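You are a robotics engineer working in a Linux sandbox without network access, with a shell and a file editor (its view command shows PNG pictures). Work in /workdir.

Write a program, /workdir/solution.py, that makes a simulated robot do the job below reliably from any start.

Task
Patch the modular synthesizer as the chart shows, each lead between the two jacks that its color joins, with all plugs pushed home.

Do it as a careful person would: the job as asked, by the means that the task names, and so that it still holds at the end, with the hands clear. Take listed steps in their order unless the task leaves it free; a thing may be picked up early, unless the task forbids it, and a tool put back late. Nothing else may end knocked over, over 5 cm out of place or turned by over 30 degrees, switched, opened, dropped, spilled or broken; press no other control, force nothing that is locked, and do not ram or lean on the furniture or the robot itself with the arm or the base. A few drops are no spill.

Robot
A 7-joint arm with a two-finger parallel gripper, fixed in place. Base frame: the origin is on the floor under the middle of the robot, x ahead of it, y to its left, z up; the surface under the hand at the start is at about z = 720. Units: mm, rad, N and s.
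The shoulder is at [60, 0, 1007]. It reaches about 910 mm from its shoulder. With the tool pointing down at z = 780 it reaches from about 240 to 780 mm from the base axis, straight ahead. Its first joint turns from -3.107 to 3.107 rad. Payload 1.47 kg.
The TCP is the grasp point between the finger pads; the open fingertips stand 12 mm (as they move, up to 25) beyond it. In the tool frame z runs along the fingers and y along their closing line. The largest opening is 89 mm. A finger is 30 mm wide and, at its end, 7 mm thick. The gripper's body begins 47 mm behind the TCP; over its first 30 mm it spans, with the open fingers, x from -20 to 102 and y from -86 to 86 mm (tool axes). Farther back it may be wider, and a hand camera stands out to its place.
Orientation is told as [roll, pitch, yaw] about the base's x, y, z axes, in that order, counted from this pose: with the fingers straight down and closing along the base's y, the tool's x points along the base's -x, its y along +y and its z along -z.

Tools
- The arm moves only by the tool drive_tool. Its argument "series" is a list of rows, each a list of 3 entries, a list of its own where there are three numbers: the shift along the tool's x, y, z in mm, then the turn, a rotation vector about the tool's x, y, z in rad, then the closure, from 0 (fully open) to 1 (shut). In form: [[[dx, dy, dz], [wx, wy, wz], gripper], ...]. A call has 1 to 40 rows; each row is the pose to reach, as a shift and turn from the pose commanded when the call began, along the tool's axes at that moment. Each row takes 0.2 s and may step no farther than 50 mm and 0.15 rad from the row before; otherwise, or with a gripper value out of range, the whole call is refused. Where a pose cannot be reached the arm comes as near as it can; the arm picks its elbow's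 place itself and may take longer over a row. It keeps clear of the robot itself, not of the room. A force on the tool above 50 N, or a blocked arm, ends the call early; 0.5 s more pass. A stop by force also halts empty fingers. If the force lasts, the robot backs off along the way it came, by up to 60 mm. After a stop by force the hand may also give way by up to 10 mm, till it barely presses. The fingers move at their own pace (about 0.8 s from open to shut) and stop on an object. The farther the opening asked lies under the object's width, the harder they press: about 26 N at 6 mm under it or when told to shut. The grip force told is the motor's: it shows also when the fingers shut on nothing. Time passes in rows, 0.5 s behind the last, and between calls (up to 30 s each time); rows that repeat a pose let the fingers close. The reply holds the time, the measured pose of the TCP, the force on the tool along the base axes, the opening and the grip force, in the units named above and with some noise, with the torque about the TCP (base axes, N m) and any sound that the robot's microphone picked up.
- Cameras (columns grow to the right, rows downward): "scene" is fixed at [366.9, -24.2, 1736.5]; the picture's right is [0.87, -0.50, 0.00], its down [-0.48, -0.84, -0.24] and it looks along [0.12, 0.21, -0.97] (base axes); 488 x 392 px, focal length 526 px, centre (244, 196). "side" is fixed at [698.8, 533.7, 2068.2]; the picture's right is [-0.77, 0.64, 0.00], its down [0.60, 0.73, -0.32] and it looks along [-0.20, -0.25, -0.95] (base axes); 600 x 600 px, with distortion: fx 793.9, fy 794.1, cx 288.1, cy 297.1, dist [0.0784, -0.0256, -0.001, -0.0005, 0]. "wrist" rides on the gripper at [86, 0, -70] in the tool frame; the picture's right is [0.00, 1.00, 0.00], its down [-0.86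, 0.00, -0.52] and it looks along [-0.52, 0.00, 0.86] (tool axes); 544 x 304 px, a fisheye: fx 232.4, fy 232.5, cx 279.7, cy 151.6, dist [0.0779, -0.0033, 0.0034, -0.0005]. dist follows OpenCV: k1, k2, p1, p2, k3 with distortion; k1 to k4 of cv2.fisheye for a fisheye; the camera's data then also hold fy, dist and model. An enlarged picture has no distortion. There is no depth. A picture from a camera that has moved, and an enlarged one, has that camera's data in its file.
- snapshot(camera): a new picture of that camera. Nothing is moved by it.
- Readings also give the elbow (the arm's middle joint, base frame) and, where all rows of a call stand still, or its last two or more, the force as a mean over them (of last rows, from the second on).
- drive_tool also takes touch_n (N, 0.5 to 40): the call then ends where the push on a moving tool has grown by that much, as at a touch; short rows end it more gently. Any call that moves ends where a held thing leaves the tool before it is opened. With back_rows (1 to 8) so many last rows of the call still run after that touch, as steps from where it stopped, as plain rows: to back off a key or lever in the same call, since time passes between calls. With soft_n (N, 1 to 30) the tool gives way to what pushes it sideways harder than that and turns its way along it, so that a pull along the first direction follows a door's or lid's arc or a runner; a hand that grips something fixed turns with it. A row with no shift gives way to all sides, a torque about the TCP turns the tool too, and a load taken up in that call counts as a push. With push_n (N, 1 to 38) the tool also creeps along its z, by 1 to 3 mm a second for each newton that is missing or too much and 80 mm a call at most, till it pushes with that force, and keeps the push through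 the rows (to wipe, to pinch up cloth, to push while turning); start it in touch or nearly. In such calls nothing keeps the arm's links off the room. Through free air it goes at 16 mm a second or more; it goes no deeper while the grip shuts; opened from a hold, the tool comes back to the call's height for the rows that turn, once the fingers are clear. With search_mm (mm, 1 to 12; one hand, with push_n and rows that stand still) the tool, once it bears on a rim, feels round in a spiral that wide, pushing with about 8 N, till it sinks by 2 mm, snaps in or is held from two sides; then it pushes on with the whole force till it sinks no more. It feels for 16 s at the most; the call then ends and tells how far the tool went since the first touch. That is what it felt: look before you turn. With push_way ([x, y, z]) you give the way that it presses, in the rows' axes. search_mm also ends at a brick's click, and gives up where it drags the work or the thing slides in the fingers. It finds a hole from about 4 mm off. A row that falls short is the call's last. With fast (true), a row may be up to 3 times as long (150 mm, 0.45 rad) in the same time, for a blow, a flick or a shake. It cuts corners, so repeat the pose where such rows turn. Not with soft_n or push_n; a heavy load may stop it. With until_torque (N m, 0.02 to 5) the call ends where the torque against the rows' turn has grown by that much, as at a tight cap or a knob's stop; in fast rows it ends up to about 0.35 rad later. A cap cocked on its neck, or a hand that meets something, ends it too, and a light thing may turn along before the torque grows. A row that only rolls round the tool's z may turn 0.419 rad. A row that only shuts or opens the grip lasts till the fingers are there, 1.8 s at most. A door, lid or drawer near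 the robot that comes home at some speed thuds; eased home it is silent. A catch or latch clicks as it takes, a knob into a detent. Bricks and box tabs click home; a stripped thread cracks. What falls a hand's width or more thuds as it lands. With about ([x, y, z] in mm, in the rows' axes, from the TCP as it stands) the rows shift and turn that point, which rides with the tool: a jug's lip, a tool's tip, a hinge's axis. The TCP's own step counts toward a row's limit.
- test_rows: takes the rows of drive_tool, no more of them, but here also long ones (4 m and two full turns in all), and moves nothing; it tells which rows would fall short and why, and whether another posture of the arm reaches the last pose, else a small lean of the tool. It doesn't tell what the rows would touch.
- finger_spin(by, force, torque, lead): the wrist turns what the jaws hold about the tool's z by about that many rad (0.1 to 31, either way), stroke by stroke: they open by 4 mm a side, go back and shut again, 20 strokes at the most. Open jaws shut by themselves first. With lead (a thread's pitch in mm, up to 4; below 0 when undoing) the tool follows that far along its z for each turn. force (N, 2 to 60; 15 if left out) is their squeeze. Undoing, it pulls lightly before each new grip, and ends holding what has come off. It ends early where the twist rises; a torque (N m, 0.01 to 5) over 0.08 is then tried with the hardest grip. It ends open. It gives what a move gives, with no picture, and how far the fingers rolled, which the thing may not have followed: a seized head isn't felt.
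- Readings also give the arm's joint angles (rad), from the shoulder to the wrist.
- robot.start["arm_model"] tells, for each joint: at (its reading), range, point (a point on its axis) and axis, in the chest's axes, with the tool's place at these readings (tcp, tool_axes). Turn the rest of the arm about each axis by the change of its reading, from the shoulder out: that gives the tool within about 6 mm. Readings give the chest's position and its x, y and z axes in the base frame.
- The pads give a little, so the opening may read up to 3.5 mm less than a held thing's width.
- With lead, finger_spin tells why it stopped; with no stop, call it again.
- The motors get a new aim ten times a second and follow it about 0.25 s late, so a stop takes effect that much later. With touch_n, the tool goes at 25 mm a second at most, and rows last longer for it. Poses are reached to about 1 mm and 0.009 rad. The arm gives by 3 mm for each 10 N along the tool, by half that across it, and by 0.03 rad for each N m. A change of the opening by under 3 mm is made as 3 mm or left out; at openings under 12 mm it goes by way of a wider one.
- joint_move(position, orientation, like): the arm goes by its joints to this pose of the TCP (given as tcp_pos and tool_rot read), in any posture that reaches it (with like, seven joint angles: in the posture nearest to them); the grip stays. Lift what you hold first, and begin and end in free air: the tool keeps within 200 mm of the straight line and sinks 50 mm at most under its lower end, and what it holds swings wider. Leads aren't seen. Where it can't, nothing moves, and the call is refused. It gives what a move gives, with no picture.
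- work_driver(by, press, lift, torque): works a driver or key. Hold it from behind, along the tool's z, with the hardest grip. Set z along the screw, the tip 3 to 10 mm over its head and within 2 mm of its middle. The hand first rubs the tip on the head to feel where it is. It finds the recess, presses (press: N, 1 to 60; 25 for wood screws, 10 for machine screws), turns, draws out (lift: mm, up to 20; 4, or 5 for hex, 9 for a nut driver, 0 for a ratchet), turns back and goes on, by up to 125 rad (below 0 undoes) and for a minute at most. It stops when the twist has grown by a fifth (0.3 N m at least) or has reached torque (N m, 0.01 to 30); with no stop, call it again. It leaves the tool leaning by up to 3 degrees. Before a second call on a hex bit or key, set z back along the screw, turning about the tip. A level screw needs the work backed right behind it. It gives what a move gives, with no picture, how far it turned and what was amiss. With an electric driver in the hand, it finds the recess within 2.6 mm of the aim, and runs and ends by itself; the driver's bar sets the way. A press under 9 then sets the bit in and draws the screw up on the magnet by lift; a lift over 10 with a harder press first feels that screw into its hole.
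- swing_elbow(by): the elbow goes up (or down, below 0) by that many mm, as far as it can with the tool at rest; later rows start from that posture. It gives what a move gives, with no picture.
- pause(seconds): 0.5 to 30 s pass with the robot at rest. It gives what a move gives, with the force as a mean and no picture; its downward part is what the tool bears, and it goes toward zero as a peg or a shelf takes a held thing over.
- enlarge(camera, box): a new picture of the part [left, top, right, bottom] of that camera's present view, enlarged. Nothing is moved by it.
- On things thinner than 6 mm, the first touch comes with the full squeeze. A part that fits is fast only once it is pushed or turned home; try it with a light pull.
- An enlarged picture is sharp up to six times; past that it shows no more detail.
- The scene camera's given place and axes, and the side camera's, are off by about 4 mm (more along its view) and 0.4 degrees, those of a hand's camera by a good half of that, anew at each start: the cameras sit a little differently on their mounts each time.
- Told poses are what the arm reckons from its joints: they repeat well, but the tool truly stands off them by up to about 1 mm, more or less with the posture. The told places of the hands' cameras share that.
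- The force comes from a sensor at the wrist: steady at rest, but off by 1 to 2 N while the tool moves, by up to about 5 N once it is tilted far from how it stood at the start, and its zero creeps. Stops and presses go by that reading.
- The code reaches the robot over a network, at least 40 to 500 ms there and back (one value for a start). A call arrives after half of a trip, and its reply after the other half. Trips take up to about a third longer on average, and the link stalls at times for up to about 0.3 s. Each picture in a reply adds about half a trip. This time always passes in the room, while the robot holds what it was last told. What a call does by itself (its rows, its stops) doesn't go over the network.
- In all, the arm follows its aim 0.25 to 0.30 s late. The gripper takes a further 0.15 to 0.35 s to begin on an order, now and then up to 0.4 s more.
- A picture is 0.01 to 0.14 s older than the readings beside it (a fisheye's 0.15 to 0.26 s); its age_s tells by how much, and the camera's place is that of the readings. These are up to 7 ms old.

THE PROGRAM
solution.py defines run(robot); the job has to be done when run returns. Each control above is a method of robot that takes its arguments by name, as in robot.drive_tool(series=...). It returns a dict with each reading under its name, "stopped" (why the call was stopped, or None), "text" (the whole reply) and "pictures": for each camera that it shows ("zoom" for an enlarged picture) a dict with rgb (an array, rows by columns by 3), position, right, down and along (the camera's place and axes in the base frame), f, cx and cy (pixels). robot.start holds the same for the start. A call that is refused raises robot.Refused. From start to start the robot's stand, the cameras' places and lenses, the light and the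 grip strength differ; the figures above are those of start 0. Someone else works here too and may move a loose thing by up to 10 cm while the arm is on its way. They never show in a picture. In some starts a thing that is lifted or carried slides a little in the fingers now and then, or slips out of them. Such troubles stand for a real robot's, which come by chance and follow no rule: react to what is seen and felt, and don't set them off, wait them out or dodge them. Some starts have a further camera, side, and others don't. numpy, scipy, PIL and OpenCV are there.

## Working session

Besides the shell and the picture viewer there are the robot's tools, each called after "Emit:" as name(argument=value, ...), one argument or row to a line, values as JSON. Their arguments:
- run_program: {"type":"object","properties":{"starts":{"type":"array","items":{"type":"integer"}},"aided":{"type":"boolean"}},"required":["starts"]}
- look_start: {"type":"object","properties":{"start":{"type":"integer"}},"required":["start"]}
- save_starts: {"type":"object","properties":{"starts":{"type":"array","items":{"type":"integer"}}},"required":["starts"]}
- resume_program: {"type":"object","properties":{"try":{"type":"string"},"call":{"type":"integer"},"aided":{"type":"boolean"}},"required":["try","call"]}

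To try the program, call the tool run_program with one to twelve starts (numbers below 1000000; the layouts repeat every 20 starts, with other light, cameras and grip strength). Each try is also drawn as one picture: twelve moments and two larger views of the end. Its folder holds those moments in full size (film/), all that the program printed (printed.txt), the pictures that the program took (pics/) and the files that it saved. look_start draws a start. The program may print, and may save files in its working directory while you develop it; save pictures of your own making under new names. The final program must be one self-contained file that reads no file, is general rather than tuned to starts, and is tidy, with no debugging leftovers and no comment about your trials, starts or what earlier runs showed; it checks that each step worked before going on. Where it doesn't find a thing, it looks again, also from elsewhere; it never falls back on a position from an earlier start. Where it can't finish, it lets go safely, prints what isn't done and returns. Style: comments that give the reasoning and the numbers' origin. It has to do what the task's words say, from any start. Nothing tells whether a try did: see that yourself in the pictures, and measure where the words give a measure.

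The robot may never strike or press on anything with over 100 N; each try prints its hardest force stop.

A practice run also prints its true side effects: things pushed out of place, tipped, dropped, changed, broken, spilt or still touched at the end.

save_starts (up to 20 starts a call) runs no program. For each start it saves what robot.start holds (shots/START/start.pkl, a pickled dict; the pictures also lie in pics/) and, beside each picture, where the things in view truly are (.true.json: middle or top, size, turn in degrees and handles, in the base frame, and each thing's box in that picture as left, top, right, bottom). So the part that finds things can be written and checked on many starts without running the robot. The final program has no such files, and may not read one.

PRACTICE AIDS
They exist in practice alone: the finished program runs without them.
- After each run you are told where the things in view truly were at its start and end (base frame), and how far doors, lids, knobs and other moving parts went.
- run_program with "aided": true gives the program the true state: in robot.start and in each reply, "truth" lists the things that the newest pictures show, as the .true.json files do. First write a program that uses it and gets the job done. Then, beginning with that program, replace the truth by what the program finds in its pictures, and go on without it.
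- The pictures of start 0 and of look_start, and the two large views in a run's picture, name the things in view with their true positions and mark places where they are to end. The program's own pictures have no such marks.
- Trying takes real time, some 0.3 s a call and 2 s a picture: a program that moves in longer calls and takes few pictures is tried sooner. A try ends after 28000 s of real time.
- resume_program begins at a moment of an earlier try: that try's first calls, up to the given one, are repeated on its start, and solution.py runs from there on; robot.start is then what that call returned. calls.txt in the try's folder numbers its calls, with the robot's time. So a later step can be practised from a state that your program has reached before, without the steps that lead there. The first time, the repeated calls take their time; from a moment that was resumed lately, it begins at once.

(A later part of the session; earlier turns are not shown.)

```bash
cd /workdir; cat > tr.py <<'E'
import json,numpy as np,glob,pickle
for s in range(20):
    T={}
    for f in sorted(glob.glob(f'shots/{s}/pics/*.true.json')):
        for t in json.load(open(f))['things']:
            T[(t['name'],tuple(t['centre']))]=t
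    c=[t for t in T.values() if 'case' in t['name']]
    d=pickle.load(open(f'shots/{s}/start.pkl','rb'))
    if not c:
        print(s,[(t['name'],t['centre']) for t in T.values()]); continue
    c=c[0]
    a=np.radians(c['yaw']);R=np.array([[np.cos(a),np.sin(a)],[-np.sin(a),np.cos(a)]])
    print(s,c['centre'],c['yaw'],c['size'],c['foot_top_z'], 'robot in case frame',np.round(R@(np.array([60,0])-c['centre'][:2])),d['chest position'],d['arm_model']['point'][0])
    print('    ',[ (t['name'][0],*np.round(R@(np.array(t['centre'][:2])-c['centre'][:2])).astype(int).tolist()) for t in sorted(T.values(),key=lambda t:t['name']) if 'plug' in t['name']], set(t['name'] for t in T.values() if 'patch' not in t['name']))
E
python3 tr.py
```

```text
0 [488.0, 276.0, 759.0] -45.0 [316.0, 150.0, 58.0] [730.0, 788.0] robot in case frame [-107. -498.] [-0.0, -0.0, 1007.0] [60.0, 0.0, 0.0]
     [('b', 213, -120), ('b', 257, -119), ('g', -257, -119), ('g', -212, -119), ('r', -353, -120), ('r', -308, -120), ('w', -104, -159), ('w', -104, -114), ('y', 308, -120), ('y', 353, -120)] {'modular synthesizer case'}
1 [417.0, 417.0, 759.0] -45.0 [316.0, 150.0, 58.0] [730.0, 788.0] robot in case frame [  42. -547.] [0.1, -0.1, 1007.0] [60.0, 0.0, 0.0]
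     [('b', 212, -119), ('b', 257, -119), ('g', -257, -119), ('g', -212, -119), ('r', -352, -119), ('r', -307, -119), ('w', -104, -158), ('w', -104, -114), ('y', 308, -119), ('y', 352, -119)] {'modular synthesizer case'}
2 [523.0, 452.0, 759.0] -45.0 [316.0, 150.0, 58.0] [730.0, 788.0] robot in case frame [  -8. -647.] [0.0, 0.0, 1007.0] [60.0, 0.0, 0.0]
     [('b', 212, -119), ('b', 257, -119), ('g', -258, -118), ('g', -213, -118), ('r', -353, -118), ('r', -308, -118), ('w', -104, -158), ('w', -104, -112), ('y', 308, -118), ('y', 352, -119)] {'modular synthesizer case'}
3 [('red patch lead', [232.0, 557.0, 732.0]), ('red patch plug', [119.0, 476.0, 737.0]), ('red patch plug', [151.0, 444.0, 737.0]), ('yellow patch lead', [699.0, 91.0, 732.0]), ('yellow patch plug', [586.0, 9.0, 737.0]), ('yellow patch plug', [618.0, -22.0, 737.0]), ('green patch lead', [300.0, 490.0, 732.0]), ('green patch plug', [186.0, 409.0, 737.0]), ('green patch plug', [218.0, 377.0, 737.0]), ('blue patch lead', [631.0, 158.0, 732.0]), ('blue patch plug', [519.0, 77.0, 737.0]), ('blue patch plug', [550.0, 45.0, 737.0]), ('white patch lead', [380.0, 191.0, 732.0]), ('white patch plug', [267.0, 273.0, 737.0]), ('white patch plug', [299.0, 304.0, 737.0])]
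4 [559.0, 276.0, 759.0] -45.0 [316.0, 150.0, 58.0] [730.0, 788.0] robot in case frame [-158. -548.] [0.2, 0.1, 1006.9] [60.0, 0.0, 0.0]
     [('b', 213, -120), ('b', 257, -120), ('g', -258, -120), ('g', -213, -120), ('r', -353, -120), ('r', -308, -120), ('w', -104, -159), ('w', -104, -114), ('y', 308, -120), ('y', 353, -120)] {'modular synthesizer case'}
5 [523.0, 382.0, 759.0] -45.0 [316.0, 150.0, 58.0] [730.0, 788.0] robot in case frame [ -57. -598.] [-0.0, -0.1, 1007.1] [60.0, 0.0, 0.0]
     [('b', 213, -120), ('b', 257, -119), ('g', -257, -119), ('g', -212, -119), ('r', -352, -119), ('r', -307, -119), ('w', -103, -158), ('w', -103, -113), ('y', 308, -119), ('y', 353, -120)] {'modular synthesizer case'}
6 [488.0, 276.0, 759.0] -45.0 [316.0, 150.0, 58.0] [730.0, 788.0] robot in case frame [-107. -498.] [0.1, -0.1, 1006.9] [60.0, 0.0, 0.0]
     [('b', 213, -120), ('b', 257, -119), ('g', -257, -119), ('g', -212, -119), ('r', -352, -119), ('r', -308, -120), ('w', -104, -159), ('w', -104, -114), ('y', 308, -120), ('y', 353, -120)] {'modular synthesizer case'}
7 [('red patch lead', [197.0, 663.0, 732.0]), ('red patch plug', [84.0, 582.0, 737.0]), ('red patch plug', [116.0, 550.0, 737.0]), ('yellow patch lead', [664.0, 197.0, 732.0]), ('yellow patch plug', [551.0, 115.0, 737.0]), ('yellow patch plug', [582.0, 84.0, 737.0]), ('green patch lead', [264.0, 596.0, 732.0]), ('green patch plug', [151.0, 515.0, 737.0]), ('green patch plug', [183.0, 483.0, 737.0]), ('blue patch lead', [596.0, 264.0, 732.0]), ('blue patch plug', [483.0, 183.0, 737.0]), ('blue patch plug', [515.0, 151.0, 737.0]), ('white patch lead', [345.0, 298.0, 732.0]), ('white patch plug', [232.0, 379.0, 737.0]), ('white patch plug', [263.0, 410.0, 737.0])]
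8 [('red patch lead', [303.0, 699.0, 732.0]), ('red patch plug', [190.0, 618.0, 737.0]), ('red patch plug', [222.0, 586.0, 737.0]), ('yellow patch lead', [770.0, 232.0, 732.0]), ('yellow patch plug', [657.0, 151.0, 737.0]), ('yellow patch plug', [688.0, 119.0, 737.0]), ('green patch lead', [370.0, 632.0, 732.0]), ('green patch plug', [257.0, 551.0, 737.0]), ('green patch plug', [289.0, 519.0, 737.0]), ('blue patch lead', [702.0, 299.0, 732.0]), ('blue patch plug', [589.0, 218.0, 737.0]), ('blue patch plug', [621.0, 186.0, 737.0]), ('white patch lead', [451.0, 333.0, 732.0]), ('white patch plug', [338.0, 414.0, 737.0]), ('white patch plug', [370.0, 446.0, 737.0])]
9 [453.0, 311.0, 759.0] -45.0 [316.0, 150.0, 58.0] [730.0, 788.0] robot in case frame [ -58. -498.] [0.0, -0.0, 1007.0] [60.0, 0.0, 0.0]
     [('b', 212, -119), ('b', 257, -120), ('g', -258, -120), ('g', -213, -120), ('r', -353, -120), ('r', -308, -120), ('w', -105, -158), ('w', -104, -114), ('y', 308, -120), ('y', 352, -119)] {'modular synthesizer case'}
10 [('red patch lead', [338.0, 522.0, 732.0]), ('red patch plug', [225.0, 441.0, 737.0]), ('red patch plug', [257.0, 409.0, 737.0]), ('yellow patch lead', [805.0, 55.0, 732.0]), ('yellow patch plug', [692.0, -26.0, 737.0]), ('yellow patch plug', [724.0, -58.0, 737.0]), ('green patch lead', [406.0, 455.0, 732.0]), ('green patch plug', [292.0, 374.0, 737.0]), ('green patch plug', [324.0, 342.0, 737.0]), ('blue patch lead', [737.0, 122.0, 732.0]), ('blue patch plug', [625.0, 41.0, 737.0]), ('blue patch plug', [656.0, 10.0, 737.0]), ('white patch lead', [486.0, 156.0, 732.0]), ('white patch plug', [373.0, 237.0, 737.0]), ('white patch plug', [405.0, 269.0, 737.0])]
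11 [523.0, 382.0, 759.0] -45.0 [316.0, 150.0, 58.0] [730.0, 788.0] robot in case frame [ -57. -598.] [0.0, 0.1, 1007.1] [60.0, 0.0, 0.0]
     [('b', 213, -120), ('b', 257, -119), ('g', -257, -119), ('g', -212, -119), ('r', -352, -119), ('r', -307, -119), ('w', -103, -158), ('w', -103, -113), ('y', 308, -119), ('y', 353, -120)] {'modular synthesizer case'}
12 [523.0, 452.0, 759.0] -45.0 [316.0, 150.0, 58.0] [730.0, 788.0] robot in case frame [  -8. -647.] [0.1, 0.2, 1006.9] [60.0, 0.0, 0.0]
     [('b', 212, -119), ('b', 257, -119), ('g', -258, -118), ('g', -213, -118), ('r', -353, -118), ('r', -308, -118), ('w', -104, -158), ('w', -104, -112), ('y', 308, -118), ('y', 352, -119)] {'modular synthesizer case'}
13 [453.0, 311.0, 759.0] -45.0 [316.0, 150.0, 58.0] [730.0, 788.0] robot in case frame [ -58. -498.] [-0.2, -0.0, 1007.0] [60.0, 0.0, 0.0]
     [('b', 212, -119), ('b', 257, -120), ('g', -258, -120), ('g', -213, -120), ('r', -353, -120), ('r', -308, -120), ('w', -105, -158), ('w', -104, -114), ('y', 308, -120), ('y', 352, -119)] {'modular synthesizer case'}
14 [('red patch lead', [338.0, 522.0, 732.0]), ('red patch plug', [225.0, 441.0, 737.0]), ('red patch plug', [257.0, 409.0, 737.0]), ('yellow patch lead', [805.0, 55.0, 732.0]), ('yellow patch plug', [692.0, -26.0, 737.0]), ('yellow patch plug', [724.0, -58.0, 737.0]), ('green patch lead', [406.0, 455.0, 732.0]), ('green patch plug', [292.0, 374.0, 737.0]), ('green patch plug', [324.0, 342.0, 737.0]), ('blue patch lead', [737.0, 122.0, 732.0]), ('blue patch plug', [625.0, 41.0, 737.0]), ('blue patch plug', [656.0, 10.0, 737.0]), ('white patch lead', [486.0, 156.0, 732.0]), ('white patch plug', [373.0, 237.0, 737.0]), ('white patch plug', [405.0, 269.0, 737.0])]
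15 [('red patch lead', [303.0, 628.0, 732.0]), ('red patch plug', [190.0, 547.0, 737.0]), ('red patch plug', [222.0, 515.0, 737.0]), ('yellow patch lead', [770.0, 162.0, 732.0]), ('yellow patch plug', [657.0, 80.0, 737.0]), ('yellow patch plug', [688.0, 48.0, 737.0]), ('green patch lead', [370.0, 561.0, 732.0]), ('green patch plug', [257.0, 480.0, 737.0]), ('green patch plug', [289.0, 448.0, 737.0]), ('blue patch lead', [702.0, 229.0, 732.0]), ('blue patch plug', [589.0, 148.0, 737.0]), ('blue patch plug', [621.0, 116.0, 737.0]), ('white patch lead', [451.0, 262.0, 732.0]), ('white patch plug', [338.0, 343.0, 737.0]), ('white patch plug', [369.0, 375.0, 737.0])]
16 [559.0, 276.0, 759.0] -45.0 [316.0, 150.0, 58.0] [730.0, 788.0] robot in case frame [-158. -548.] [-0.1, -0.1, 1007.0] [60.0, 0.0, 0.0]
     [('b', 213, -120), ('b', 257, -120), ('g', -258, -120), ('g', -213, -120), ('r', -353, -120), ('r', -308, -120), ('w', -104, -159), ('w', -104, -114), ('y', 308, -120), ('y', 353, -120)] {'modular synthesizer case'}
17 [523.0, 382.0, 759.0] -45.0 [316.0, 150.0, 58.0] [730.0, 788.0] robot in case frame [ -57. -598.] [-0.0, -0.1, 1007.1] [60.0, 0.0, 0.0]
     [('b', 213, -120), ('b', 257, -119), ('g', -257, -119), ('g', -212, -119), ('r', -352, -119), ('r', -307, -119), ('w', -103, -158), ('w', -103, -113), ('y', 308, -119), ('y', 353, -120)] {'modular synthesizer case'}
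18 [523.0, 382.0, 759.0] -45.0 [316.0, 150.0, 58.0] [730.0, 788.0] robot in case frame [ -57. -598.] [0.0, -0.1, 1007.0] [60.0, 0.0, 0.0]
     [('b', 213, -120), ('b', 257, -119), ('g', -257, -119), ('g', -212, -119), ('r', -352, -119), ('r', -307, -119), ('w', -103, -158), ('w', -103, -113), ('y', 308, -119), ('y', 353, -120)] {'modular synthesizer case'}
19 [523.0, 382.0, 759.0] -45.0 [316.0, 150.0, 58.0] [730.0, 788.0] robot in case frame [ -57. -598.] [0.0, 0.2, 1006.9] [60.0, 0.0, 0.0]
     [('b', 213, -120), ('b', 257, -119), ('g', -257, -119), ('g', -212, -119), ('r', -352, -119), ('r', -307, -119), ('w', -103, -158), ('w', -103, -113), ('y', 308, -119), ('y', 353, -120)] {'modular synthesizer case'}
```

```bash
cd /workdir; cat > solution.py <<'E'
import numpy as np, pickle, time
from scipy.spatial.transform import Rotation as Rot
R0=np.diag([-1.,1,-1])
def rot_of(r): return Rot.from_euler('xyz',r['tool_rot']).as_matrix()@R0
def rpy(R): return Rot.from_matrix(R@R0).as_euler('xyz').tolist()
def run(robot):
    log=[]
    def L(n,r):
        log.append((n,r)); print('==',n,r['text'],list(r.get('pictures',{}).keys()), list(r.keys())); return r
    print(dir(robot))
    a=np.radians(-45); C=np.array([488,276,0.]); X=np.array([np.cos(a),np.sin(a),0]);Y=np.array([-np.sin(a),np.cos(a),0]);Z=np.array([0,0,1.])
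    Rd=Rot.from_euler('z',np.pi/4).as_matrix()@R0
    r=L('jm',robot.joint_move(position=(C-60*Y+900*Z).tolist(),orientation=rpy(Rd)))
    r=L('snap',robot.snapshot(camera='wrist'))
    r=L('enl',robot.enlarge(camera='wrist',box=[180,20,380,180]))
    r=L('enl',robot.enlarge(camera='wrist',box=[240,60,330,110]))
    r=L('drive',robot.drive_tool(series=[[[0,0,10],[0,0,0],0.5]]*3))
    r=L('enl',robot.enlarge(camera='scene',box=[120,190,200,254]))
    r=L('enl',robot.enlarge(camera='scene',box=[300,220,400,300]))
    r=L('enl',robot.enlarge(camera='side',box=[80,240,180,340]))
    r=L('jm',robot.joint_move(position=(C+235*X-100*Y+830*Z).tolist(),orientation=rpy(Rd)))
    r=L('snap',robot.snapshot(camera='wrist'))
    r=L('enl',robot.enlarge(camera='wrist',box=[200,20,360,160]))
    r=L('enl',robot.enlarge(camera='side',box=[180,290,400,430]))
    r=L('enl',robot.enlarge(camera='side',box=[260,330,360,410]))
    r=L('enl',robot.enlarge(camera='scene',box=[140,0,380,130]))
    r=L('test',robot.test_rows(series=[[[0,0,10],[0,0,0],0.5],[[0,0,10],[0,1.5,0],0.5]]))
    pickle.dump(log,open('log.pkl','wb'))
E
```

```text
(no output)
```

Emit:
run_program(
  starts=[0],
)

```text
start 0: the program ran to its end; ended at 12 s after 15 calls; force stops 0; side effects: none; picture: runs/002_start0/film.png
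truly, at the start (base frame, mm): red patch lead middle [268.0, 522.0, 732.0]; red patch plug middle [154.0, 441.0, 737.0], turned -45.0 degrees; red patch plug middle [186.0, 409.0, 737.0], turned -45.0 degrees; yellow patch lead middle [734.0, 56.0, 732.0]; yellow patch plug middle [621.0, -26.0, 737.0], turned -45.0 degrees; yellow patch plug middle [653.0, -58.0, 737.0], turned -45.0 degrees; green patch lead middle [335.0, 455.0, 732.0]; green patch plug middle [222.0, 374.0, 737.0], turned -45.0 degrees; green patch plug middle [254.0, 342.0, 737.0], turned -45.0 degrees; blue patch lead middle [667.0, 123.0, 732.0]; blue patch plug middle [554.0, 41.0, 737.0], turned -45.0 degrees; blue patch plug middle [586.0, 10.0, 737.0], turned -45.0 degrees; white patch lead middle [415.0, 156.0, 732.0]; white patch plug middle [302.0, 237.0, 737.0], turned -145.0 degrees; white patch plug middle [334.0, 269.0, 737.0], turned 62.0 degrees; modular synthesizer case middle [488.0, 276.0, 759.0], turned -45.0 degrees
truly, at the end (base frame, mm): red patch lead middle [268.0, 522.0, 732.0]; red patch plug middle [154.0, 441.0, 737.0], turned -45.0 degrees; red patch plug middle [186.0, 409.0, 737.0], turned -45.0 degrees; yellow patch lead middle [734.0, 56.0, 732.0]; yellow patch plug middle [621.0, -26.0, 737.0], turned -45.0 degrees; yellow patch plug middle [653.0, -58.0, 737.0], turned -45.0 degrees; green patch lead middle [335.0, 455.0, 732.0]; green patch plug middle [222.0, 374.0, 737.0], turned -45.0 degrees; green patch plug middle [254.0, 342.0, 737.0], turned -45.0 degrees; blue patch lead middle [667.0, 123.0, 732.0]; blue patch plug middle [554.0, 41.0, 737.0], turned -45.0 degrees; blue patch plug middle [586.0, 10.0, 737.0], turned -45.0 degrees; white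 patch lead middle [415.0, 156.0, 732.0]; white patch plug middle [302.0, 237.0, 737.0], turned -145.0 degrees; white patch plug middle [334.0, 269.0, 737.0], turned 62.0 degrees; modular synthesizer case middle [488.0, 276.0, 759.0], turned -45.0 degrees
 [0.1, 0.2, -0.3]
mean force: [0.09, 0.16, -0.29]
ft_torque: [-0.03, 0.02, 0.0]
grip_width: 44.5
gripper_force: 0.1
joint angles: [-0.89, 0.389, 1.508, 2.215, -0.48, 0.958, -3.025]
elbow: [173.1, -56.0, 1277.3]
joints allow a turn about the tool's z of: [6.283, -0.349]
chest position: [-0.0, -0.0, 1007.0]
chest axes: [[1.0, 0.0, 0.0], [0.0, 1.0, 0.0], [0.0, 0.0, 1.0]] [] ['stopped', 'text', 't', 'tcp_pos', 'tool_rot', 'wrist_force', 'mean force', 'ft_torque', 'grip_width', 'gripper_force', 'joint angles', 'elbow', "joints allow a turn about the tool's z of", 'chest position', 'chest axes', 'pictures']
== enl 6.10 times; it has an f, cx and cy of its own ['zoom'] ['stopped', 'text', '6.10 times; it has an f, cx and cy of its own', 'pictures']
== enl 4.88 times; it has an f, cx and cy of its own ['zoom'] ['stopped', 'text', '4.88 times; it has an f, cx and cy of its own', 'pictures']
== enl 6.01 times; it has an f, cx and cy of its own ['zoom'] ['stopped', 'text', '6.01 times; it has an f, cx and cy of its own', 'pictures']
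== jm t: 11.7
tcp_pos: [584.0, 39.4, 830.1]
tool_rot: [0.002, 0.003, 0.787]
wrist_force: [0.4, 0.2, -0.1]
ft_torque: [-0.04, 0.07, -0.01]
grip_width: 44.5
gripper_force: 0.1
joint angles: [0.202, 0.363, -0.134, 1.99, 0.065, 0.796, 2.384]
elbow: [211.0, 24.0, 1261.8]
chest position: [-0.0, -0.0, 1007.0]
chest axes: [[1.0, 0.0, 0.0], [0.0, 1.0, 0.0], [0.0, 0.0, 1.0]] [] ['stopped', 'text', 't', 'tcp_pos', 'tool_rot', 'wrist_force', 'ft_torque', 'grip_width', 'gripper_force', 'joint angles', 'elbow', 'chest position', 'chest axes', 'pictures']
== snap taken ['wrist'] ['stopped', 'text', 'taken', 'pictures']
== enl 3.01 times; it has an f, cx and cy of its own ['zoom'] ['stopped', 'text', '3.01 times; it has an f, cx and cy of its own', 'pictures']
== enl 2.73 times; it has an f, cx and cy of its own ['zoom'] ['stopped', 'text', '2.73 times; it has an f, cx and cy of its own', 'pictures']
== enl 6.00 times; it has an f, cx and cy of its own ['zoom'] ['stopped', 'text', '6.00 times; it has an f, cx and cy of its own', 'pictures']
== enl 2.03 times; it has an f, cx and cy of its own ['zoom'] ['stopped', 'text', '2.03 times; it has an f, cx and cy of its own', 'pictures']
== test would fall short: row 2 (row 2: the arm is stretched; short by 2.0 mm and 0.454 rad; no clear posture reaches the last pose from here; it does with the tool turned by [0.244, -0.279, 0.367] rad about the base axes) [] ['stopped', 'text', 'would fall short', 'pictures']
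```

```bash
cd /workdir; ls -R runs/002_start0; cat runs/002_start0/calls.txt; head -c 2500 runs/002_start0/printed.txt; python3 -c "
import pickle
for n,r in pickle.load(open('runs/002_start0/log.pkl','rb')):
    for k,v in r['pictures'].items(): print(n,k, {a:(b if a!='rgb' else b.shape) for a,b in v.items()})
"
```

```text
runs/002_start0:
calls.txt
film
film.png
log.pkl
pics
printed.txt
solution.py

runs/002_start0/film:
00_0s.png
01_0s.png
02_0s.png
03_12s.png
04_12s.png
05_12s.png
06_12s.png
07_12s.png
08_12s.png
09_12s.png
10_12s.png
11_12s.png

runs/002_start0/pics:
000_scene.json
000_scene.png
000_side.json
000_side.png
000_wrist.json
000_wrist.png
002_wrist.json
002_wrist.png
003_zoom.json
003_zoom.png
004_zoom.json
004_zoom.png
006_zoom.json
006_zoom.png
007_zoom.json
007_zoom.png
008_zoom.json
008_zoom.png
011_wrist.json
011_wrist.png
012_zoom.json
012_zoom.png
013_zoom.json
013_zoom.png
014_zoom.json
014_zoom.png
015_zoom.json
015_zoom.png
1 2.7 s joint_move
2 2.7 s snapshot
3 2.8 s enlarge
4 2.9 s enlarge
5 4.7 s drive_tool
6 4.7 s enlarge
7 4.8 s enlarge
8 4.9 s enlarge
9 11.7 s joint_move
10 11.8 s snapshot
11 11.8 s enlarge
12 11.9 s enlarge
13 12.0 s enlarge
14 12.1 s enlarge
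15 12.2 s test_rows
['Refused', '__class__', '__copy__', '__deepcopy__', '__delattr__', '__dict__', '__dir__', '__doc__', '__eq__', '__firstlineno__', '__format__', '__ge__', '__getattr__', '__getattribute__', '__getstate__', '__gt__', '__hash__', '__init__', '__init_subclass__', '__le__', '__lt__', '__module__', '__ne__', '__new__', '__reduce__', '__reduce_ex__', '__repr__', '__setattr__', '__sizeof__', '__static_attributes__', '__str__', '__subclasshook__', '__weakref__', '_answer', '_n', 'start']
== jm t: 2.7
tcp_pos: [445.0, 234.1, 900.2]
tool_rot: [0.002, -0.002, 0.789]
wrist_force: [-0.2, 0.2, -0.5]
ft_torque: [-0.02, 0.0, 0.0]
grip_width: 88.9
gripper_force: 0.1
joint angles: [-0.929, 0.361, 1.55, 2.204, -0.438, 0.974, -3.054]
elbow: [165.0, -51.8, 1281.0]
chest position: [-0.0, 0.1, 1007.0]
chest axes: [[1.0, 0.0, 0.0], [0.0, 1.0, -0.0001], [0.0, 0.0001, 1.0]] [] ['stopped', 'text', 't', 'tcp_pos', 'tool_rot', 'wrist_force', 'ft_torque', 'grip_width', 'gripper_force', 'joint angles', 'elbow', 'chest position', 'chest axes', 'pictures']
== snap taken ['wrist'] ['stopped', 'text', 'taken', 'pictures']
== enl 2.36 times; it has an f, cx and cy of its own ['zoom'] ['stopped', 'text', '2.36 times; it has an f, cx and cy of its own', 'pictures']
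== enl 5.74 times; it has an f, cx and cy of its own ['zoom'] ['stopped', 'text', '5.74 times; it has an f, cx and cy of its own', 'pictures']
== drive t: 4.7
tcp_pos: [445.3, 233.5, 889.6]
tool_rot: [0.002, 0.0, 0.787]
wrist_force: [0.1, 0.2, -0.3]
mean force: [0.09, 0.16, -0.29]
ft_torque: [-0.03, 0.02, 0.0]
grip_width: 44.5
gripper_force: 0.1
joint angles: [-0.89, 0.389, 1.508, 2.215, -0.48, 0.958, -3.025]
elbow: [173.1, -56.0, 1277.3]
joints allow a turn about the tool's z of: [6.283, -0.349]
chest position: [-0.0, -0.0, 1007.0]
chest axes: [[1.0, 0.0, 0.0], [0.0, 1.0, 0.0], [0.0, 0.0, 1.0]] [] ['stopped', 'text', 't', 'tcp_pos', 'tool_rot', 'wrist_force', 'mean force', 'ft_torque', 'grip_width', 'gripper_force', 'joint angles', 'elbow', "joints allow a turn about the tool's z of", 'chest position', 'chest axes', 'pictures']
== enl 6.10 times; it has an f, cx and cy of its own ['zoom'] ['stopped', 'text', '6.10 times; it has an f, cx and cy of its own', 'pictures']
== enl 4.88 times; it has an f, cx and cy of its own ['zoom'] ['stopped', 'text', '4.88 times; it has an f, cx and cy of its own', 'pictures']
== enl 6.01 times; it has an f, cx and cy of its own ['zoom'] ['stopped', 'text', '6.01 times; it has an f, cx and cy of its snap wrist {'position': array([385.2, 173.3, 970.4]), 'right': array([-7.093e-01,  7.049e-01,  6.000e-04]), 'down': array([0.6029, 0.6062, 0.5187]), 'along': array([ 0.3654,  0.3683, -0.855 ]), 'f': 232.4, 'cx': 279.7, 'cy': 151.6, 'fy': 232.5, 'dist': array([ 0.0779, -0.0033,  0.0034, -0.0005]), 'model': 'fisheye', 'age_s': 0.164, 'rgb': (304, 544, 3)}
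enl zoom {'position': array([385.4, 172.8, 970.3]), 'right': array([-7.082e-01,  7.060e-01,  7.000e-04]), 'down': array([0.6041, 0.6054, 0.5181]), 'along': array([ 0.3655,  0.3674, -0.8553]), 'f': 548.8, 'cx': 270.8, 'cy': 415.4, 'age_s': 0.167, 'rgb': (544, 544, 3)}
enl zoom {'position': array([385.4, 172.8, 970.3]), 'right': array([-0.708 ,  0.7062,  0.0008]), 'down': array([0.6044, 0.6053, 0.518 ]), 'along': array([ 0.3654,  0.3672, -0.8554]), 'f': 1334.1, 'cx': 239.1, 'cy': 669.4, 'age_s': 0.181, 'rgb': (544, 544, 3)}
enl zoom {'position': array([ 366.9,  -24.2, 1736.5]), 'right': array([ 0.8682, -0.4963,  0.    ]), 'down': array([-0.4812, -0.8419, -0.2442]), 'along': array([ 0.1212,  0.212 , -0.9697]), 'f': 3208.2, 'cx': 756.4, 'cy': 37.4, 'age_s': 0.032, 'rgb': (392, 488, 3)}
enl zoom {'position': array([ 366.9,  -24.2, 1736.5]), 'right': array([ 0.8682, -0.4963,  0.    ]), 'down': array([-0.4812, -0.8419, -0.2442]), 'along': array([ 0.1212,  0.212 , -0.9697]), 'f': 2566.5, 'cx': -273.3, 'cy': -116.3, 'age_s': 0.055, 'rgb': (392, 488, 3)}
enl zoom {'position': array([ 698.8,  533.7, 2068.2]), 'right': array([-0.7721,  0.6355,  0.    ]), 'down': array([ 0.6015,  0.7309, -0.3225]), 'along': array([-0.2049, -0.249 , -0.9466]), 'f': 4773.6, 'cx': 1246.4, 'cy': 342.5, 'age_s': 0.093, 'rgb': (600, 600, 3)}
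snap wrist {'position': array([524.6, -21.3, 900.8]), 'right': array([-0.7086,  0.7056,  0.0013]), 'down': array([0.6054, 0.607 , 0.5148]), 'along': array([ 0.3625,  0.3655, -0.8574]), 'f': 232.4, 'cx': 279.7, 'cy': 151.6, 'fy': 232.5, 'dist': array([ 0.0779, -0.0033,  0.0034, -0.0005]), 'model': 'fisheye', 'age_s': 0.188, 'rgb': (304, 544, 3)}
enl zoom {'position': array([524.6, -21.3, 900.8]), 'right': array([-0.7087,  0.7055,  0.0012]), 'down': array([0.6053, 0.6072, 0.5148]), 'along': array([ 0.3624,  0.3656, -0.8574]), 'f': 699.8, 'cx': 270.7, 'cy': 482.5, 'age_s': 0.168, 'rgb': (544, 544, 3)}
enl zoom {'position': array([ 698.8,  533.7, 2068.2]), 'right': array([-0.7721,  0.6355,  0.    ]), 'down': array([ 0.6015,  0.7309, -0.3225]), 'along': array([-0.2049, -0.249 , -0.9466]), 'f': 2168.5, 'cx': 294.7, 'cy': 128.4, 'age_s': 0.088, 'rgb': (600, 600, 3)}
enl zoom {'position': array([ 698.8,  533.7, 2068.2]), 'right': array([-0.7721,  0.6355,  0.    ]), 'down': array([ 0.6015,  0.7309, -0.3225]), 'along': array([-0.2049, -0.249 , -0.9466]), 'f': 4765.7, 'cx': 168.4, 'cy': -137.0, 'age_s': 0.045, 'rgb': (600, 600, 3)}
enl zoom {'position': array([ 366.9,  -24.2, 1736.5]), 'right': array([ 0.8682, -0.4963,  0.    ]), 'down': array([-0.4812, -0.8419, -0.2442]), 'along': array([ 0.1212,  0.212 , -0.9697]), 'f': 1069.4, 'cx': 211.5, 'cy': 398.5, 'age_s': 0.091, 'rgb': (392, 488, 3)}
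```

```bash
cd /workdir; cat > mk.py <<'E'
#!/usr/bin/env python3
"""mk.py out ncols [scale] files...: montage"""
import sys,cv2,numpy as np,os
def mont(ims,nc,names=None):
    H=max(i.shape[0] for i in ims);W=max(i.shape[1] for i in ims)
    ims=[cv2.copyMakeBorder(i,0,H-i.shape[0],0,W-i.shape[1],0) for i in ims]
    if names:
        for i,n in zip(ims,names): cv2.putText(i,n,(4,16),0,0.5,(0,255,255),1,cv2.LINE_AA)
    while len(ims)%nc: ims.append(np.zeros_like(ims[0]))
    return np.vstack([np.hstack(ims[i:i+nc]) for i in range(0,len(ims),nc)])
if __name__=='__main__':
    out,nc=sys.argv[1],int(sys.argv[2]); fs=sys.argv[3:]; sc=1
    if not os.path.exists(fs[0]): sc=float(fs[0]); fs=fs[1:]
    ims=[cv2.resize(cv2.imread(f),None,fx=sc,fy=sc,interpolation=cv2.INTER_AREA if sc<1 else cv2.INTER_CUBIC) for f in fs]
    cv2.imwrite(out,mont(ims,nc,[os.path.basename(f)[:-4] for f in fs]))
E
python3 mk.py v/a.png 3 runs/002_start0/pics/0{02,03,04,06,07,08,11,12,13,14,15}*.png
```

```text
(no output)
```

View /workdir/v/a.png

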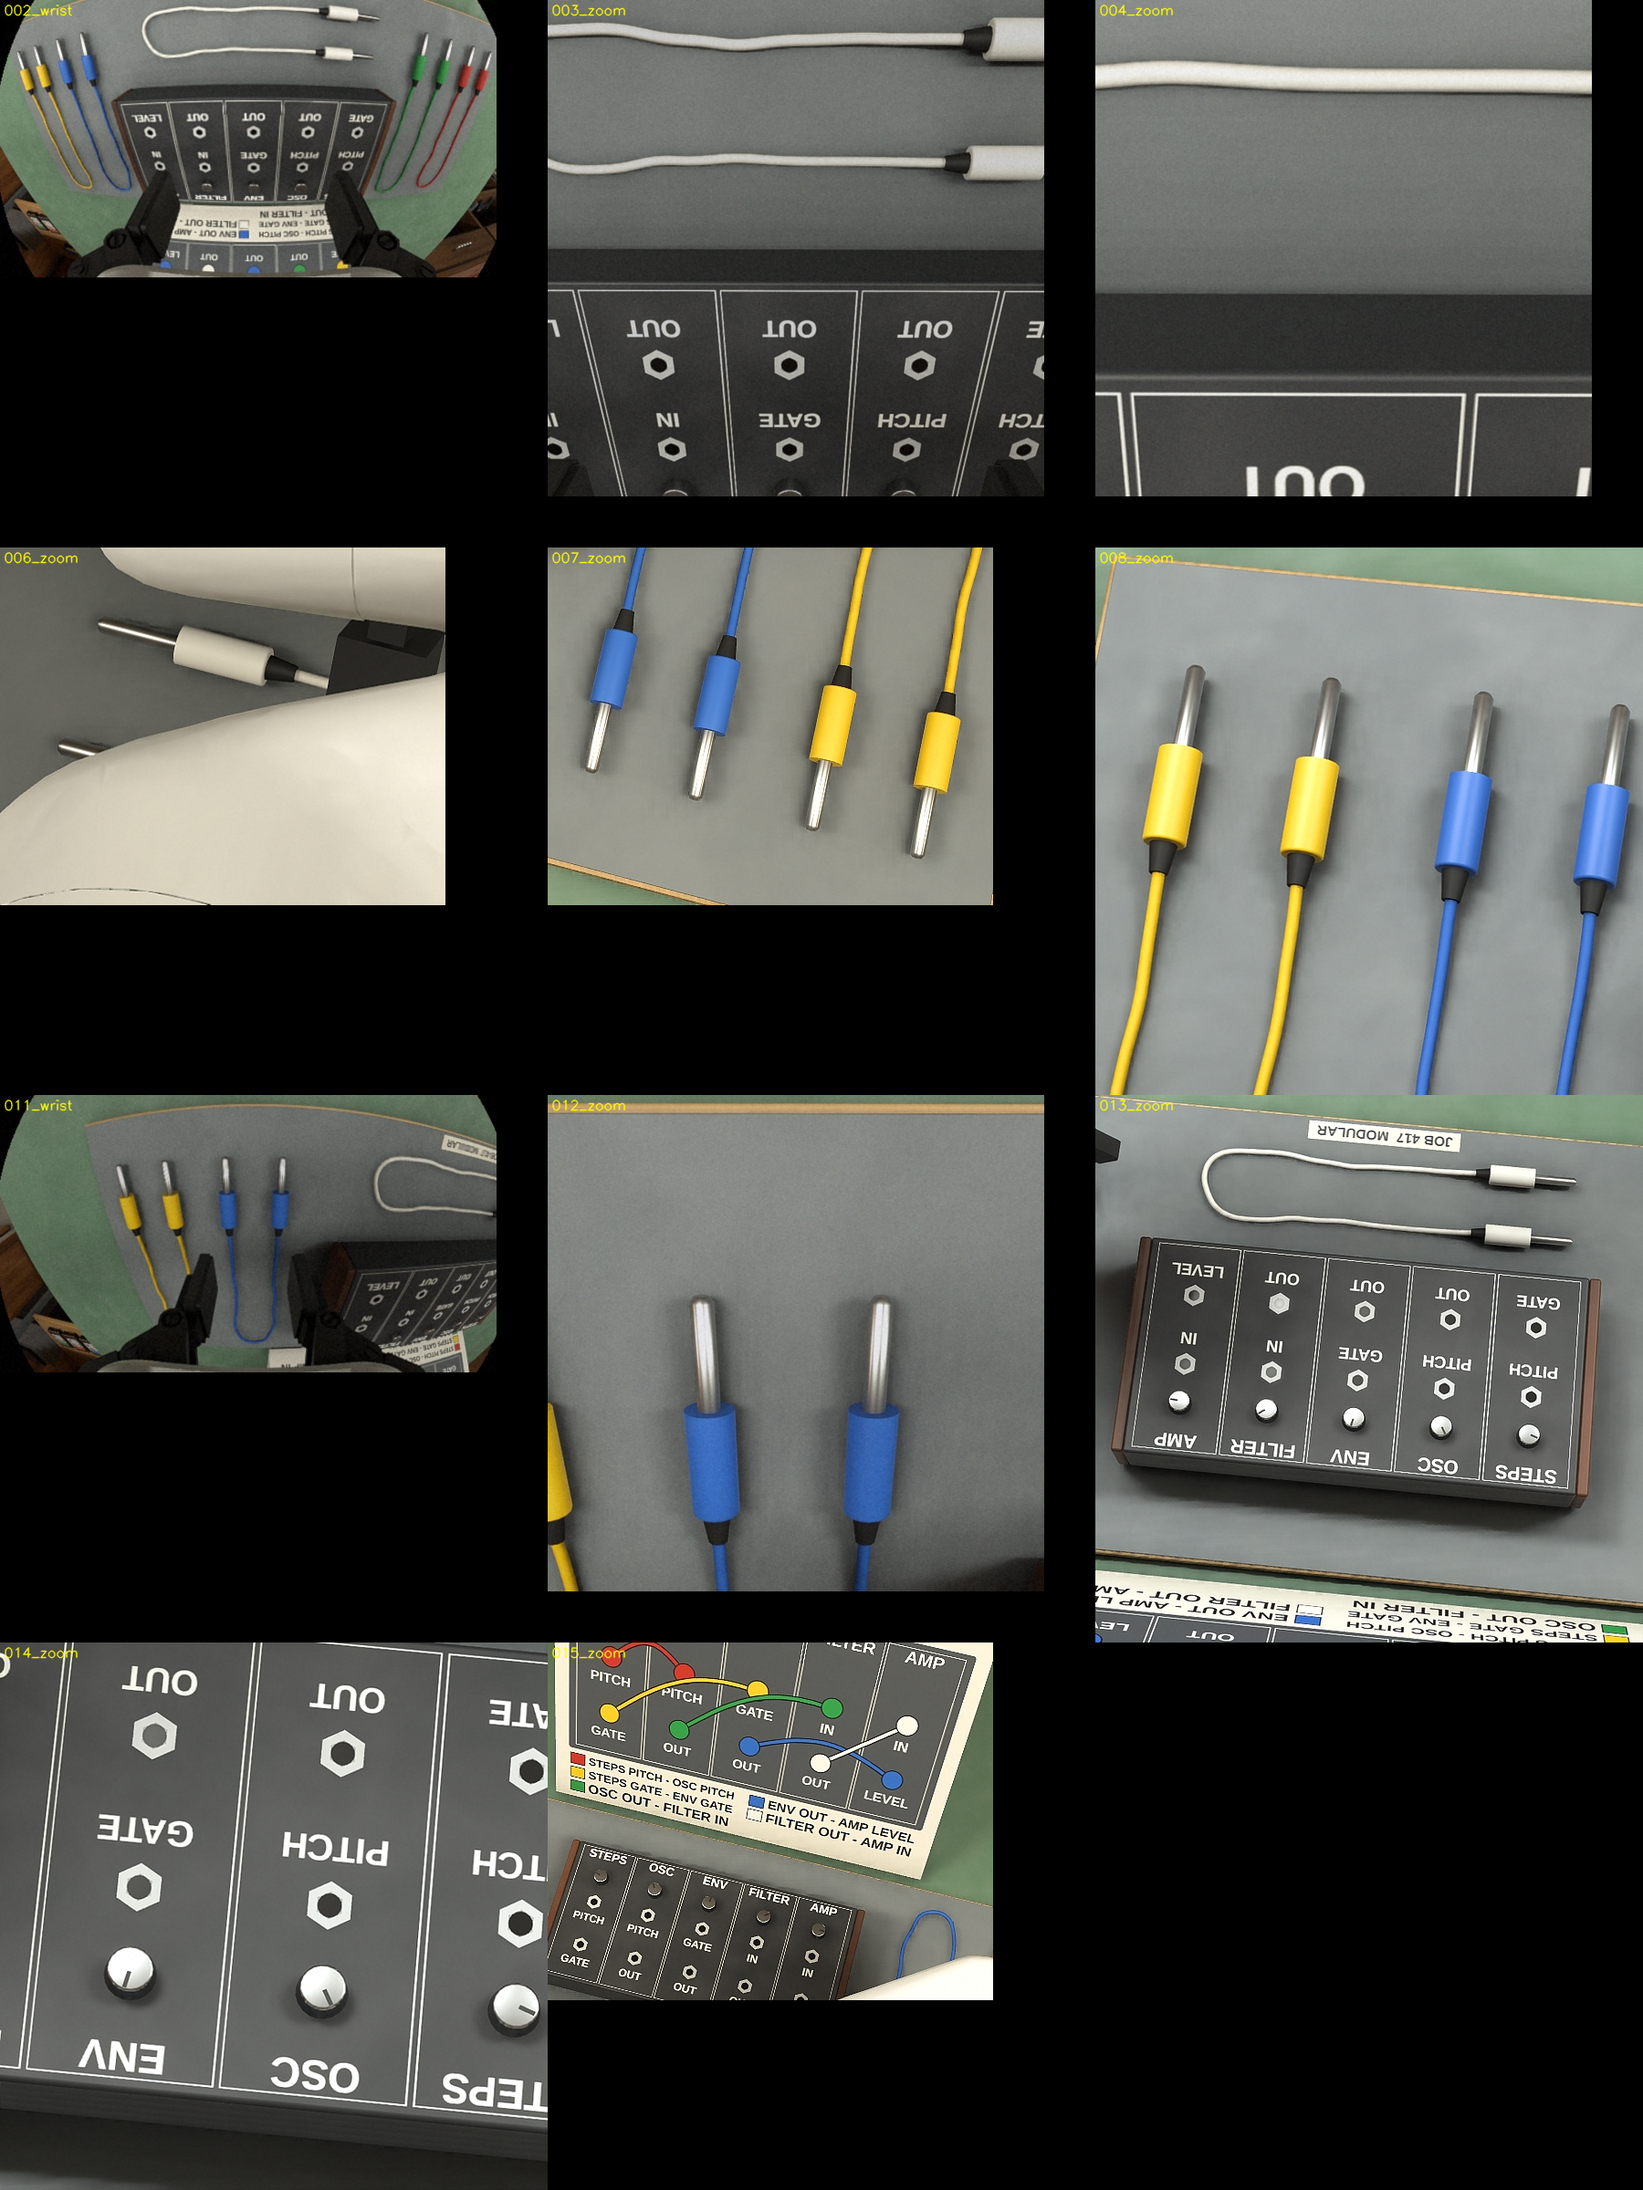

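```bash
cd /workdir; cat > kin.py <<'E'
import numpy as np,pickle
from scipy.spatial.transform import Rotation as Rot
R0=np.diag([-1.,1,-1])
def rv(v): return Rot.from_rotvec(v).as_matrix()
class Arm:
    def __init__(s,st):
        m=st['arm_model']; s.q0=np.array(m['at']); s.lim=np.array(m['range'])
        c=np.array(st['chest position']); s.P=np.array(m['point'])+c; s.A=np.array(m['axis']); s.A/=np.linalg.norm(s.A,axis=1)[:,None]
        s.p=np.array(m['tcp'])+c; s.R=Rot.from_matrix(np.array(m['tool_axes']).T).as_matrix()
    def fk(s,q):
        R=np.eye(3);t=np.zeros(3);P=[];A=[]
        Ms=Rot.from_rotvec(s.A*(q-s.q0)[:,None]).as_matrix()
        for i in range(7):
            P.append(R@s.P[i]+t);A.append(R@s.A[i])
            t=R@(s.P[i]-Ms[i]@s.P[i])+t; R=R@Ms[i]
        return R@s.p+t,R@s.R,np.array(P),np.array(A)
    def ik(s,p,R,q,n=100):
        q=np.array(q,float)
        for k in range(n):
            a,B,P,A=s.fk(q)
            e=np.r_[(p-a)/300,Rot.from_matrix(R@B.T).as_rotvec()]
            if np.linalg.norm(e)<1e-3: return q,True
            J=np.vstack([np.cross(A,a-P).T/300,A.T])
            d=J.T@np.linalg.solve(J@J.T+0.003*np.eye(6),e)
            d*=min(1,0.3/np.abs(d).max())
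            q=np.clip(q+d,s.lim[:,0]+.03,s.lim[:,1]-.03)
        return q,False
if __name__=='__main__':
    st=pickle.load(open('shots/0/start.pkl','rb')); A=Arm(st)
    p,R,P,Ax=A.fk(np.zeros(7)); print(np.round(p,1),np.round(R,3),np.round(P,1),np.round(Ax,3),sep='\n')
    for q in ([0.202, 0.363, -0.134, 1.99, 0.065, 0.796, 2.384],[-0.89, 0.389, 1.508, 2.215, -0.48, 0.958, -3.025]): print(A.fk(np.array(q))[0])
E
python3 kin.py
cat > lib0.py <<'E'
import numpy as np, pickle, time
from scipy.spatial.transform import Rotation as Rot
R0=np.diag([-1.,1,-1]); Z=np.array([0,0,1.])
def rv(v): return Rot.from_rotvec(v).as_matrix()
def rot_of(r): return Rot.from_euler('xyz',r['tool_rot']).as_matrix()@R0
def rpy(R): return Rot.from_matrix(R@R0).as_euler('xyz').tolist()
def unit(v): v=np.array(v,float); return v/np.linalg.norm(v)
def frame(z,x):
    z=unit(z); x=unit(np.array(x,float)-z*np.dot(x,z)); return np.c_[x,np.cross(z,x),z]
def proj(c,P):
    import cv2
    q=(np.atleast_2d(P)-c['position'])@np.c_[c['right'],c['down'],c['along']]
    K=np.array([[c['f'],0,c['cx']],[0,c.get('fy',c['f']),c['cy']],[0,0,1]])
    if c.get('model')=='fisheye': return cv2.fisheye.projectPoints(q[None],np.zeros(3),np.zeros(3),K,np.array(c['dist']))[0][0]
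    return cv2.projectPoints(q,np.zeros(3),np.zeros(3),K,np.array(c.get('dist',np.zeros(5)),float))[0][:,0]
class H:
    def __init__(s,robot):
        s.r=robot; s.log=[]; s.st=robot.start; s.cams=dict(robot.start.get('pictures',{})); s.upd(robot.start); s.p=s.mp.copy(); s.R=s.mR.copy(); s.g=1-s.last['grip_width']/89
        s.g=float(np.clip(s.g,0,1))
    def upd(s,r):
        s.last=r; s.mp=np.array(r['tcp_pos']); s.mR=rot_of(r)
    def show(s,n,r):
        s.log.append((n,r))
        print(f"[{len(s.log)}] {n}: t={r['t']} p={r['tcp_pos']} rot={r['tool_rot']} F={r['wrist_force']} T={r['ft_torque']} w={r['grip_width']} gf={r['gripper_force']} q={r['joint angles']} stop={r['stopped']}",
          {k:v for k,v in r.items() if k not in ('t','tcp_pos','tool_rot','wrist_force','ft_torque','grip_width','gripper_force','joint angles','stopped','text','pictures','elbow','chest position','chest axes','truth',"joints allow a turn about the tool's z of")})
    def jm(s,p,R,like=None):
        k={} if like is None else dict(like=list(like))
        r=s.r.joint_move(position=np.array(p,float).tolist(),orientation=rpy(R),**k); s.upd(r); s.p=np.array(p,float); s.R=R; s.show('jm',r); return r
    def go(s,p=None,R=None,g=None,step=30,astep=0.12,hold=0,name='go',**k):
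        p=s.p if p is None else np.array(p,float); R=s.R if R is None else R
        if g is not None: s.g=g
        d=s.R.T@(p-s.p); w=Rot.from_matrix(s.R.T@R).as_rotvec()
        n=max(1,int(np.ceil(np.linalg.norm(d)/step)),int(np.ceil(np.linalg.norm(w)/astep)))
        n=min(n,40-hold)
        rows=[[(d*f).tolist(),(w*f).tolist(),s.g] for f in list(np.arange(1,n+1)/n)+[1]*hold]
        r=s.r.drive_tool(series=rows,**k); s.upd(r)
        if r['stopped'] or 'push_n' in k: s.p=s.mp.copy(); s.R=s.mR.copy()
        else: s.p=p; s.R=R
        s.show(name,r); return r
    def grip(s,w,hold=2): return s.go(g=float(np.clip(1-w/89,0,1)),hold=hold,name='grip')
    def snap(s,c):
        r=s.r.snapshot(camera=c); s.log.append(('snap '+c,dict(r,mp=s.mp,mR=s.mR))); s.cams[c]=r['pictures'][c]; return r['pictures'][c]
    def box(s,c,box):
        r=s.r.enlarge(camera=c,box=[int(b) for b in box]); s.log.append(('zoom '+c,dict(r,mp=s.mp,mR=s.mR))); return r['pictures']['zoom']
    def zoom(s,c,P,rad):
        cam=s.cams[c]; h,w=cam['rgb'].shape[:2]; u=proj(cam,P)[0]; r=cam['f']*rad/np.linalg.norm(P-cam['position'])
        return s.box(c,[max(0,u[0]-r),max(0,u[1]-r*h/w),min(w,u[0]+r),min(h,u[1]+r*h/w)])
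    def save(s): pickle.dump(s.log,open('log.pkl','wb'))
a_=np.radians(-45); X=np.array([np.cos(a_),np.sin(a_),0]);Y=np.array([-np.sin(a_),np.cos(a_),0])
def run(robot):
    h=H(robot)
    try: body(h)
    finally: h.save()
E
cat > e1.py <<'E'
def body(h):
    C=np.array([488,276,0.])
    # gripper outline: horizontal tool seen from above
    p=C-100*Y+950*Z
    h.jm(p,frame(Y,Z),like=[0.5,-0.5,0,0.5,0,-0.5,0])
    for w in (89,30,14):
        h.grip(w)
        h.zoom('side',p-70*Y,130); 
    h.zoom('scene',p-70*Y,130); 
    h.snap('wrist')
    h.go(R=frame(Y,X))
    h.zoom('side',p-70*Y,130); h.zoom('scene',p-70*Y,160); h.zoom('side',p-10*Y,60)
    h.go(R=frame(Y,-X))
    h.zoom('side',p-70*Y,130); h.zoom('scene',p-70*Y,160); h.zoom('side',p-170*Y,260)
E
cat lib0.py e1.py > solution.py
```

```text
[-4.1100e+01 -1.0000e-01  1.8893e+03]
[[-1.  0. -0.]
 [-0. -1. -0.]
 [-0. -0.  1.]]
[[ 6.0000e+01  0.0000e+00  1.0070e+03]
 [ 6.0000e+01  0.0000e+00  1.0070e+03]
 [ 5.9900e+01 -0.0000e+00  1.3000e+03]
 [ 1.1250e+02 -0.0000e+00  1.3000e+03]
 [ 3.5000e+01 -0.0000e+00  1.6425e+03]
 [ 3.5000e+01 -0.0000e+00  1.6425e+03]
 [-4.1100e+01 -1.0000e-01  1.7395e+03]]
[[ 0.  0.  1.]
 [-0.  1.  0.]
 [ 0.  0.  1.]
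 [-0.  1.  0.]
 [-0. -0.  1.]
 [-0.  1.  0.]
 [-0. -0.  1.]]
[584.12083902  39.83302513 830.1115478 ]
[445.4638333  233.46421858 889.60332674]
```

Emit:
run_program(
  starts=[0],
)

```text
start 0: the program crashed; ended at 0 s after 1 calls; force stops 0; side effects: none; picture: runs/003_start0/film.png
truly, at the start (base frame, mm): red patch lead middle [268.0, 522.0, 732.0]; red patch plug middle [154.0, 441.0, 737.0], turned -45.0 degrees; red patch plug middle [186.0, 409.0, 737.0], turned -45.0 degrees; yellow patch lead middle [734.0, 56.0, 732.0]; yellow patch plug middle [621.0, -26.0, 737.0], turned -45.0 degrees; yellow patch plug middle [653.0, -58.0, 737.0], turned -45.0 degrees; green patch lead middle [335.0, 455.0, 732.0]; green patch plug middle [222.0, 374.0, 737.0], turned -45.0 degrees; green patch plug middle [254.0, 342.0, 737.0], turned -45.0 degrees; blue patch lead middle [667.0, 123.0, 732.0]; blue patch plug middle [554.0, 41.0, 737.0], turned -45.0 degrees; blue patch plug middle [586.0, 10.0, 737.0], turned -45.0 degrees; white patch lead middle [415.0, 156.0, 732.0]; white patch plug middle [302.0, 237.0, 737.0], turned -145.0 degrees; white patch plug middle [334.0, 269.0, 737.0], turned 62.0 degrees; modular synthesizer case middle [488.0, 276.0, 759.0], turned -45.0 degrees
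truly, at the end (base frame, mm): red patch lead middle [268.0, 522.0, 732.0]; red patch plug middle [154.0, 441.0, 737.0], turned -45.0 degrees; red patch plug middle [186.0, 409.0, 737.0], turned -45.0 degrees; yellow patch lead middle [734.0, 56.0, 732.0]; yellow patch plug middle [621.0, -26.0, 737.0], turned -45.0 degrees; yellow patch plug middle [653.0, -58.0, 737.0], turned -45.0 degrees; green patch lead middle [335.0, 455.0, 732.0]; green patch plug middle [222.0, 374.0, 737.0], turned -45.0 degrees; green patch plug middle [254.0, 342.0, 737.0], turned -45.0 degrees; blue patch lead middle [667.0, 123.0, 732.0]; blue patch plug middle [554.0, 41.0, 737.0], turned -45.0 degrees; blue patch plug middle [586.0, 10.0, 737.0], turned -45.0 degrees; white patch lead middle [415.0, 156.0, 732.0]; white patch plug middle [302.0, 237.0, 737.0], turned -145.0 degrees; white patch plug middle [334.0, 269.0, 737.0], turned 62.0 degrees; modular synthesizer case middle [488.0, 276.0, 759.0], turned -45.0 degrees
solution.py:58: UserWarning: Gimbal lock detected. Setting third angle to zero since it is not possible to uniquely determine all angles.
  h.jm(p,frame(Y,Z),like=[0.5,-0.5,0,0.5,0,-0.5,0])
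Traceback (most recent call last):
  File "solution.py", line 52, in run
    try: body(h)
         ~~~~^^^
  File "solution.py", line 58, in body
    h.jm(p,frame(Y,Z),like=[0.5,-0.5,0,0.5,0,-0.5,0])
    ~~~~^^^^^^^^^^^^^^^^^^^^^^^^^^^^^^^^^^^^^^^^^^^^^
  File "solution.py", line 28, in jm
    r=s.r.joint_move(position=np.array(p,float).tolist(),orientation=rpy(R),**k); s.upd(r); s.p=np.array(p,float); s.R=R; s.show('jm',r); return r
Refused: it found no way there; nothing moved
```

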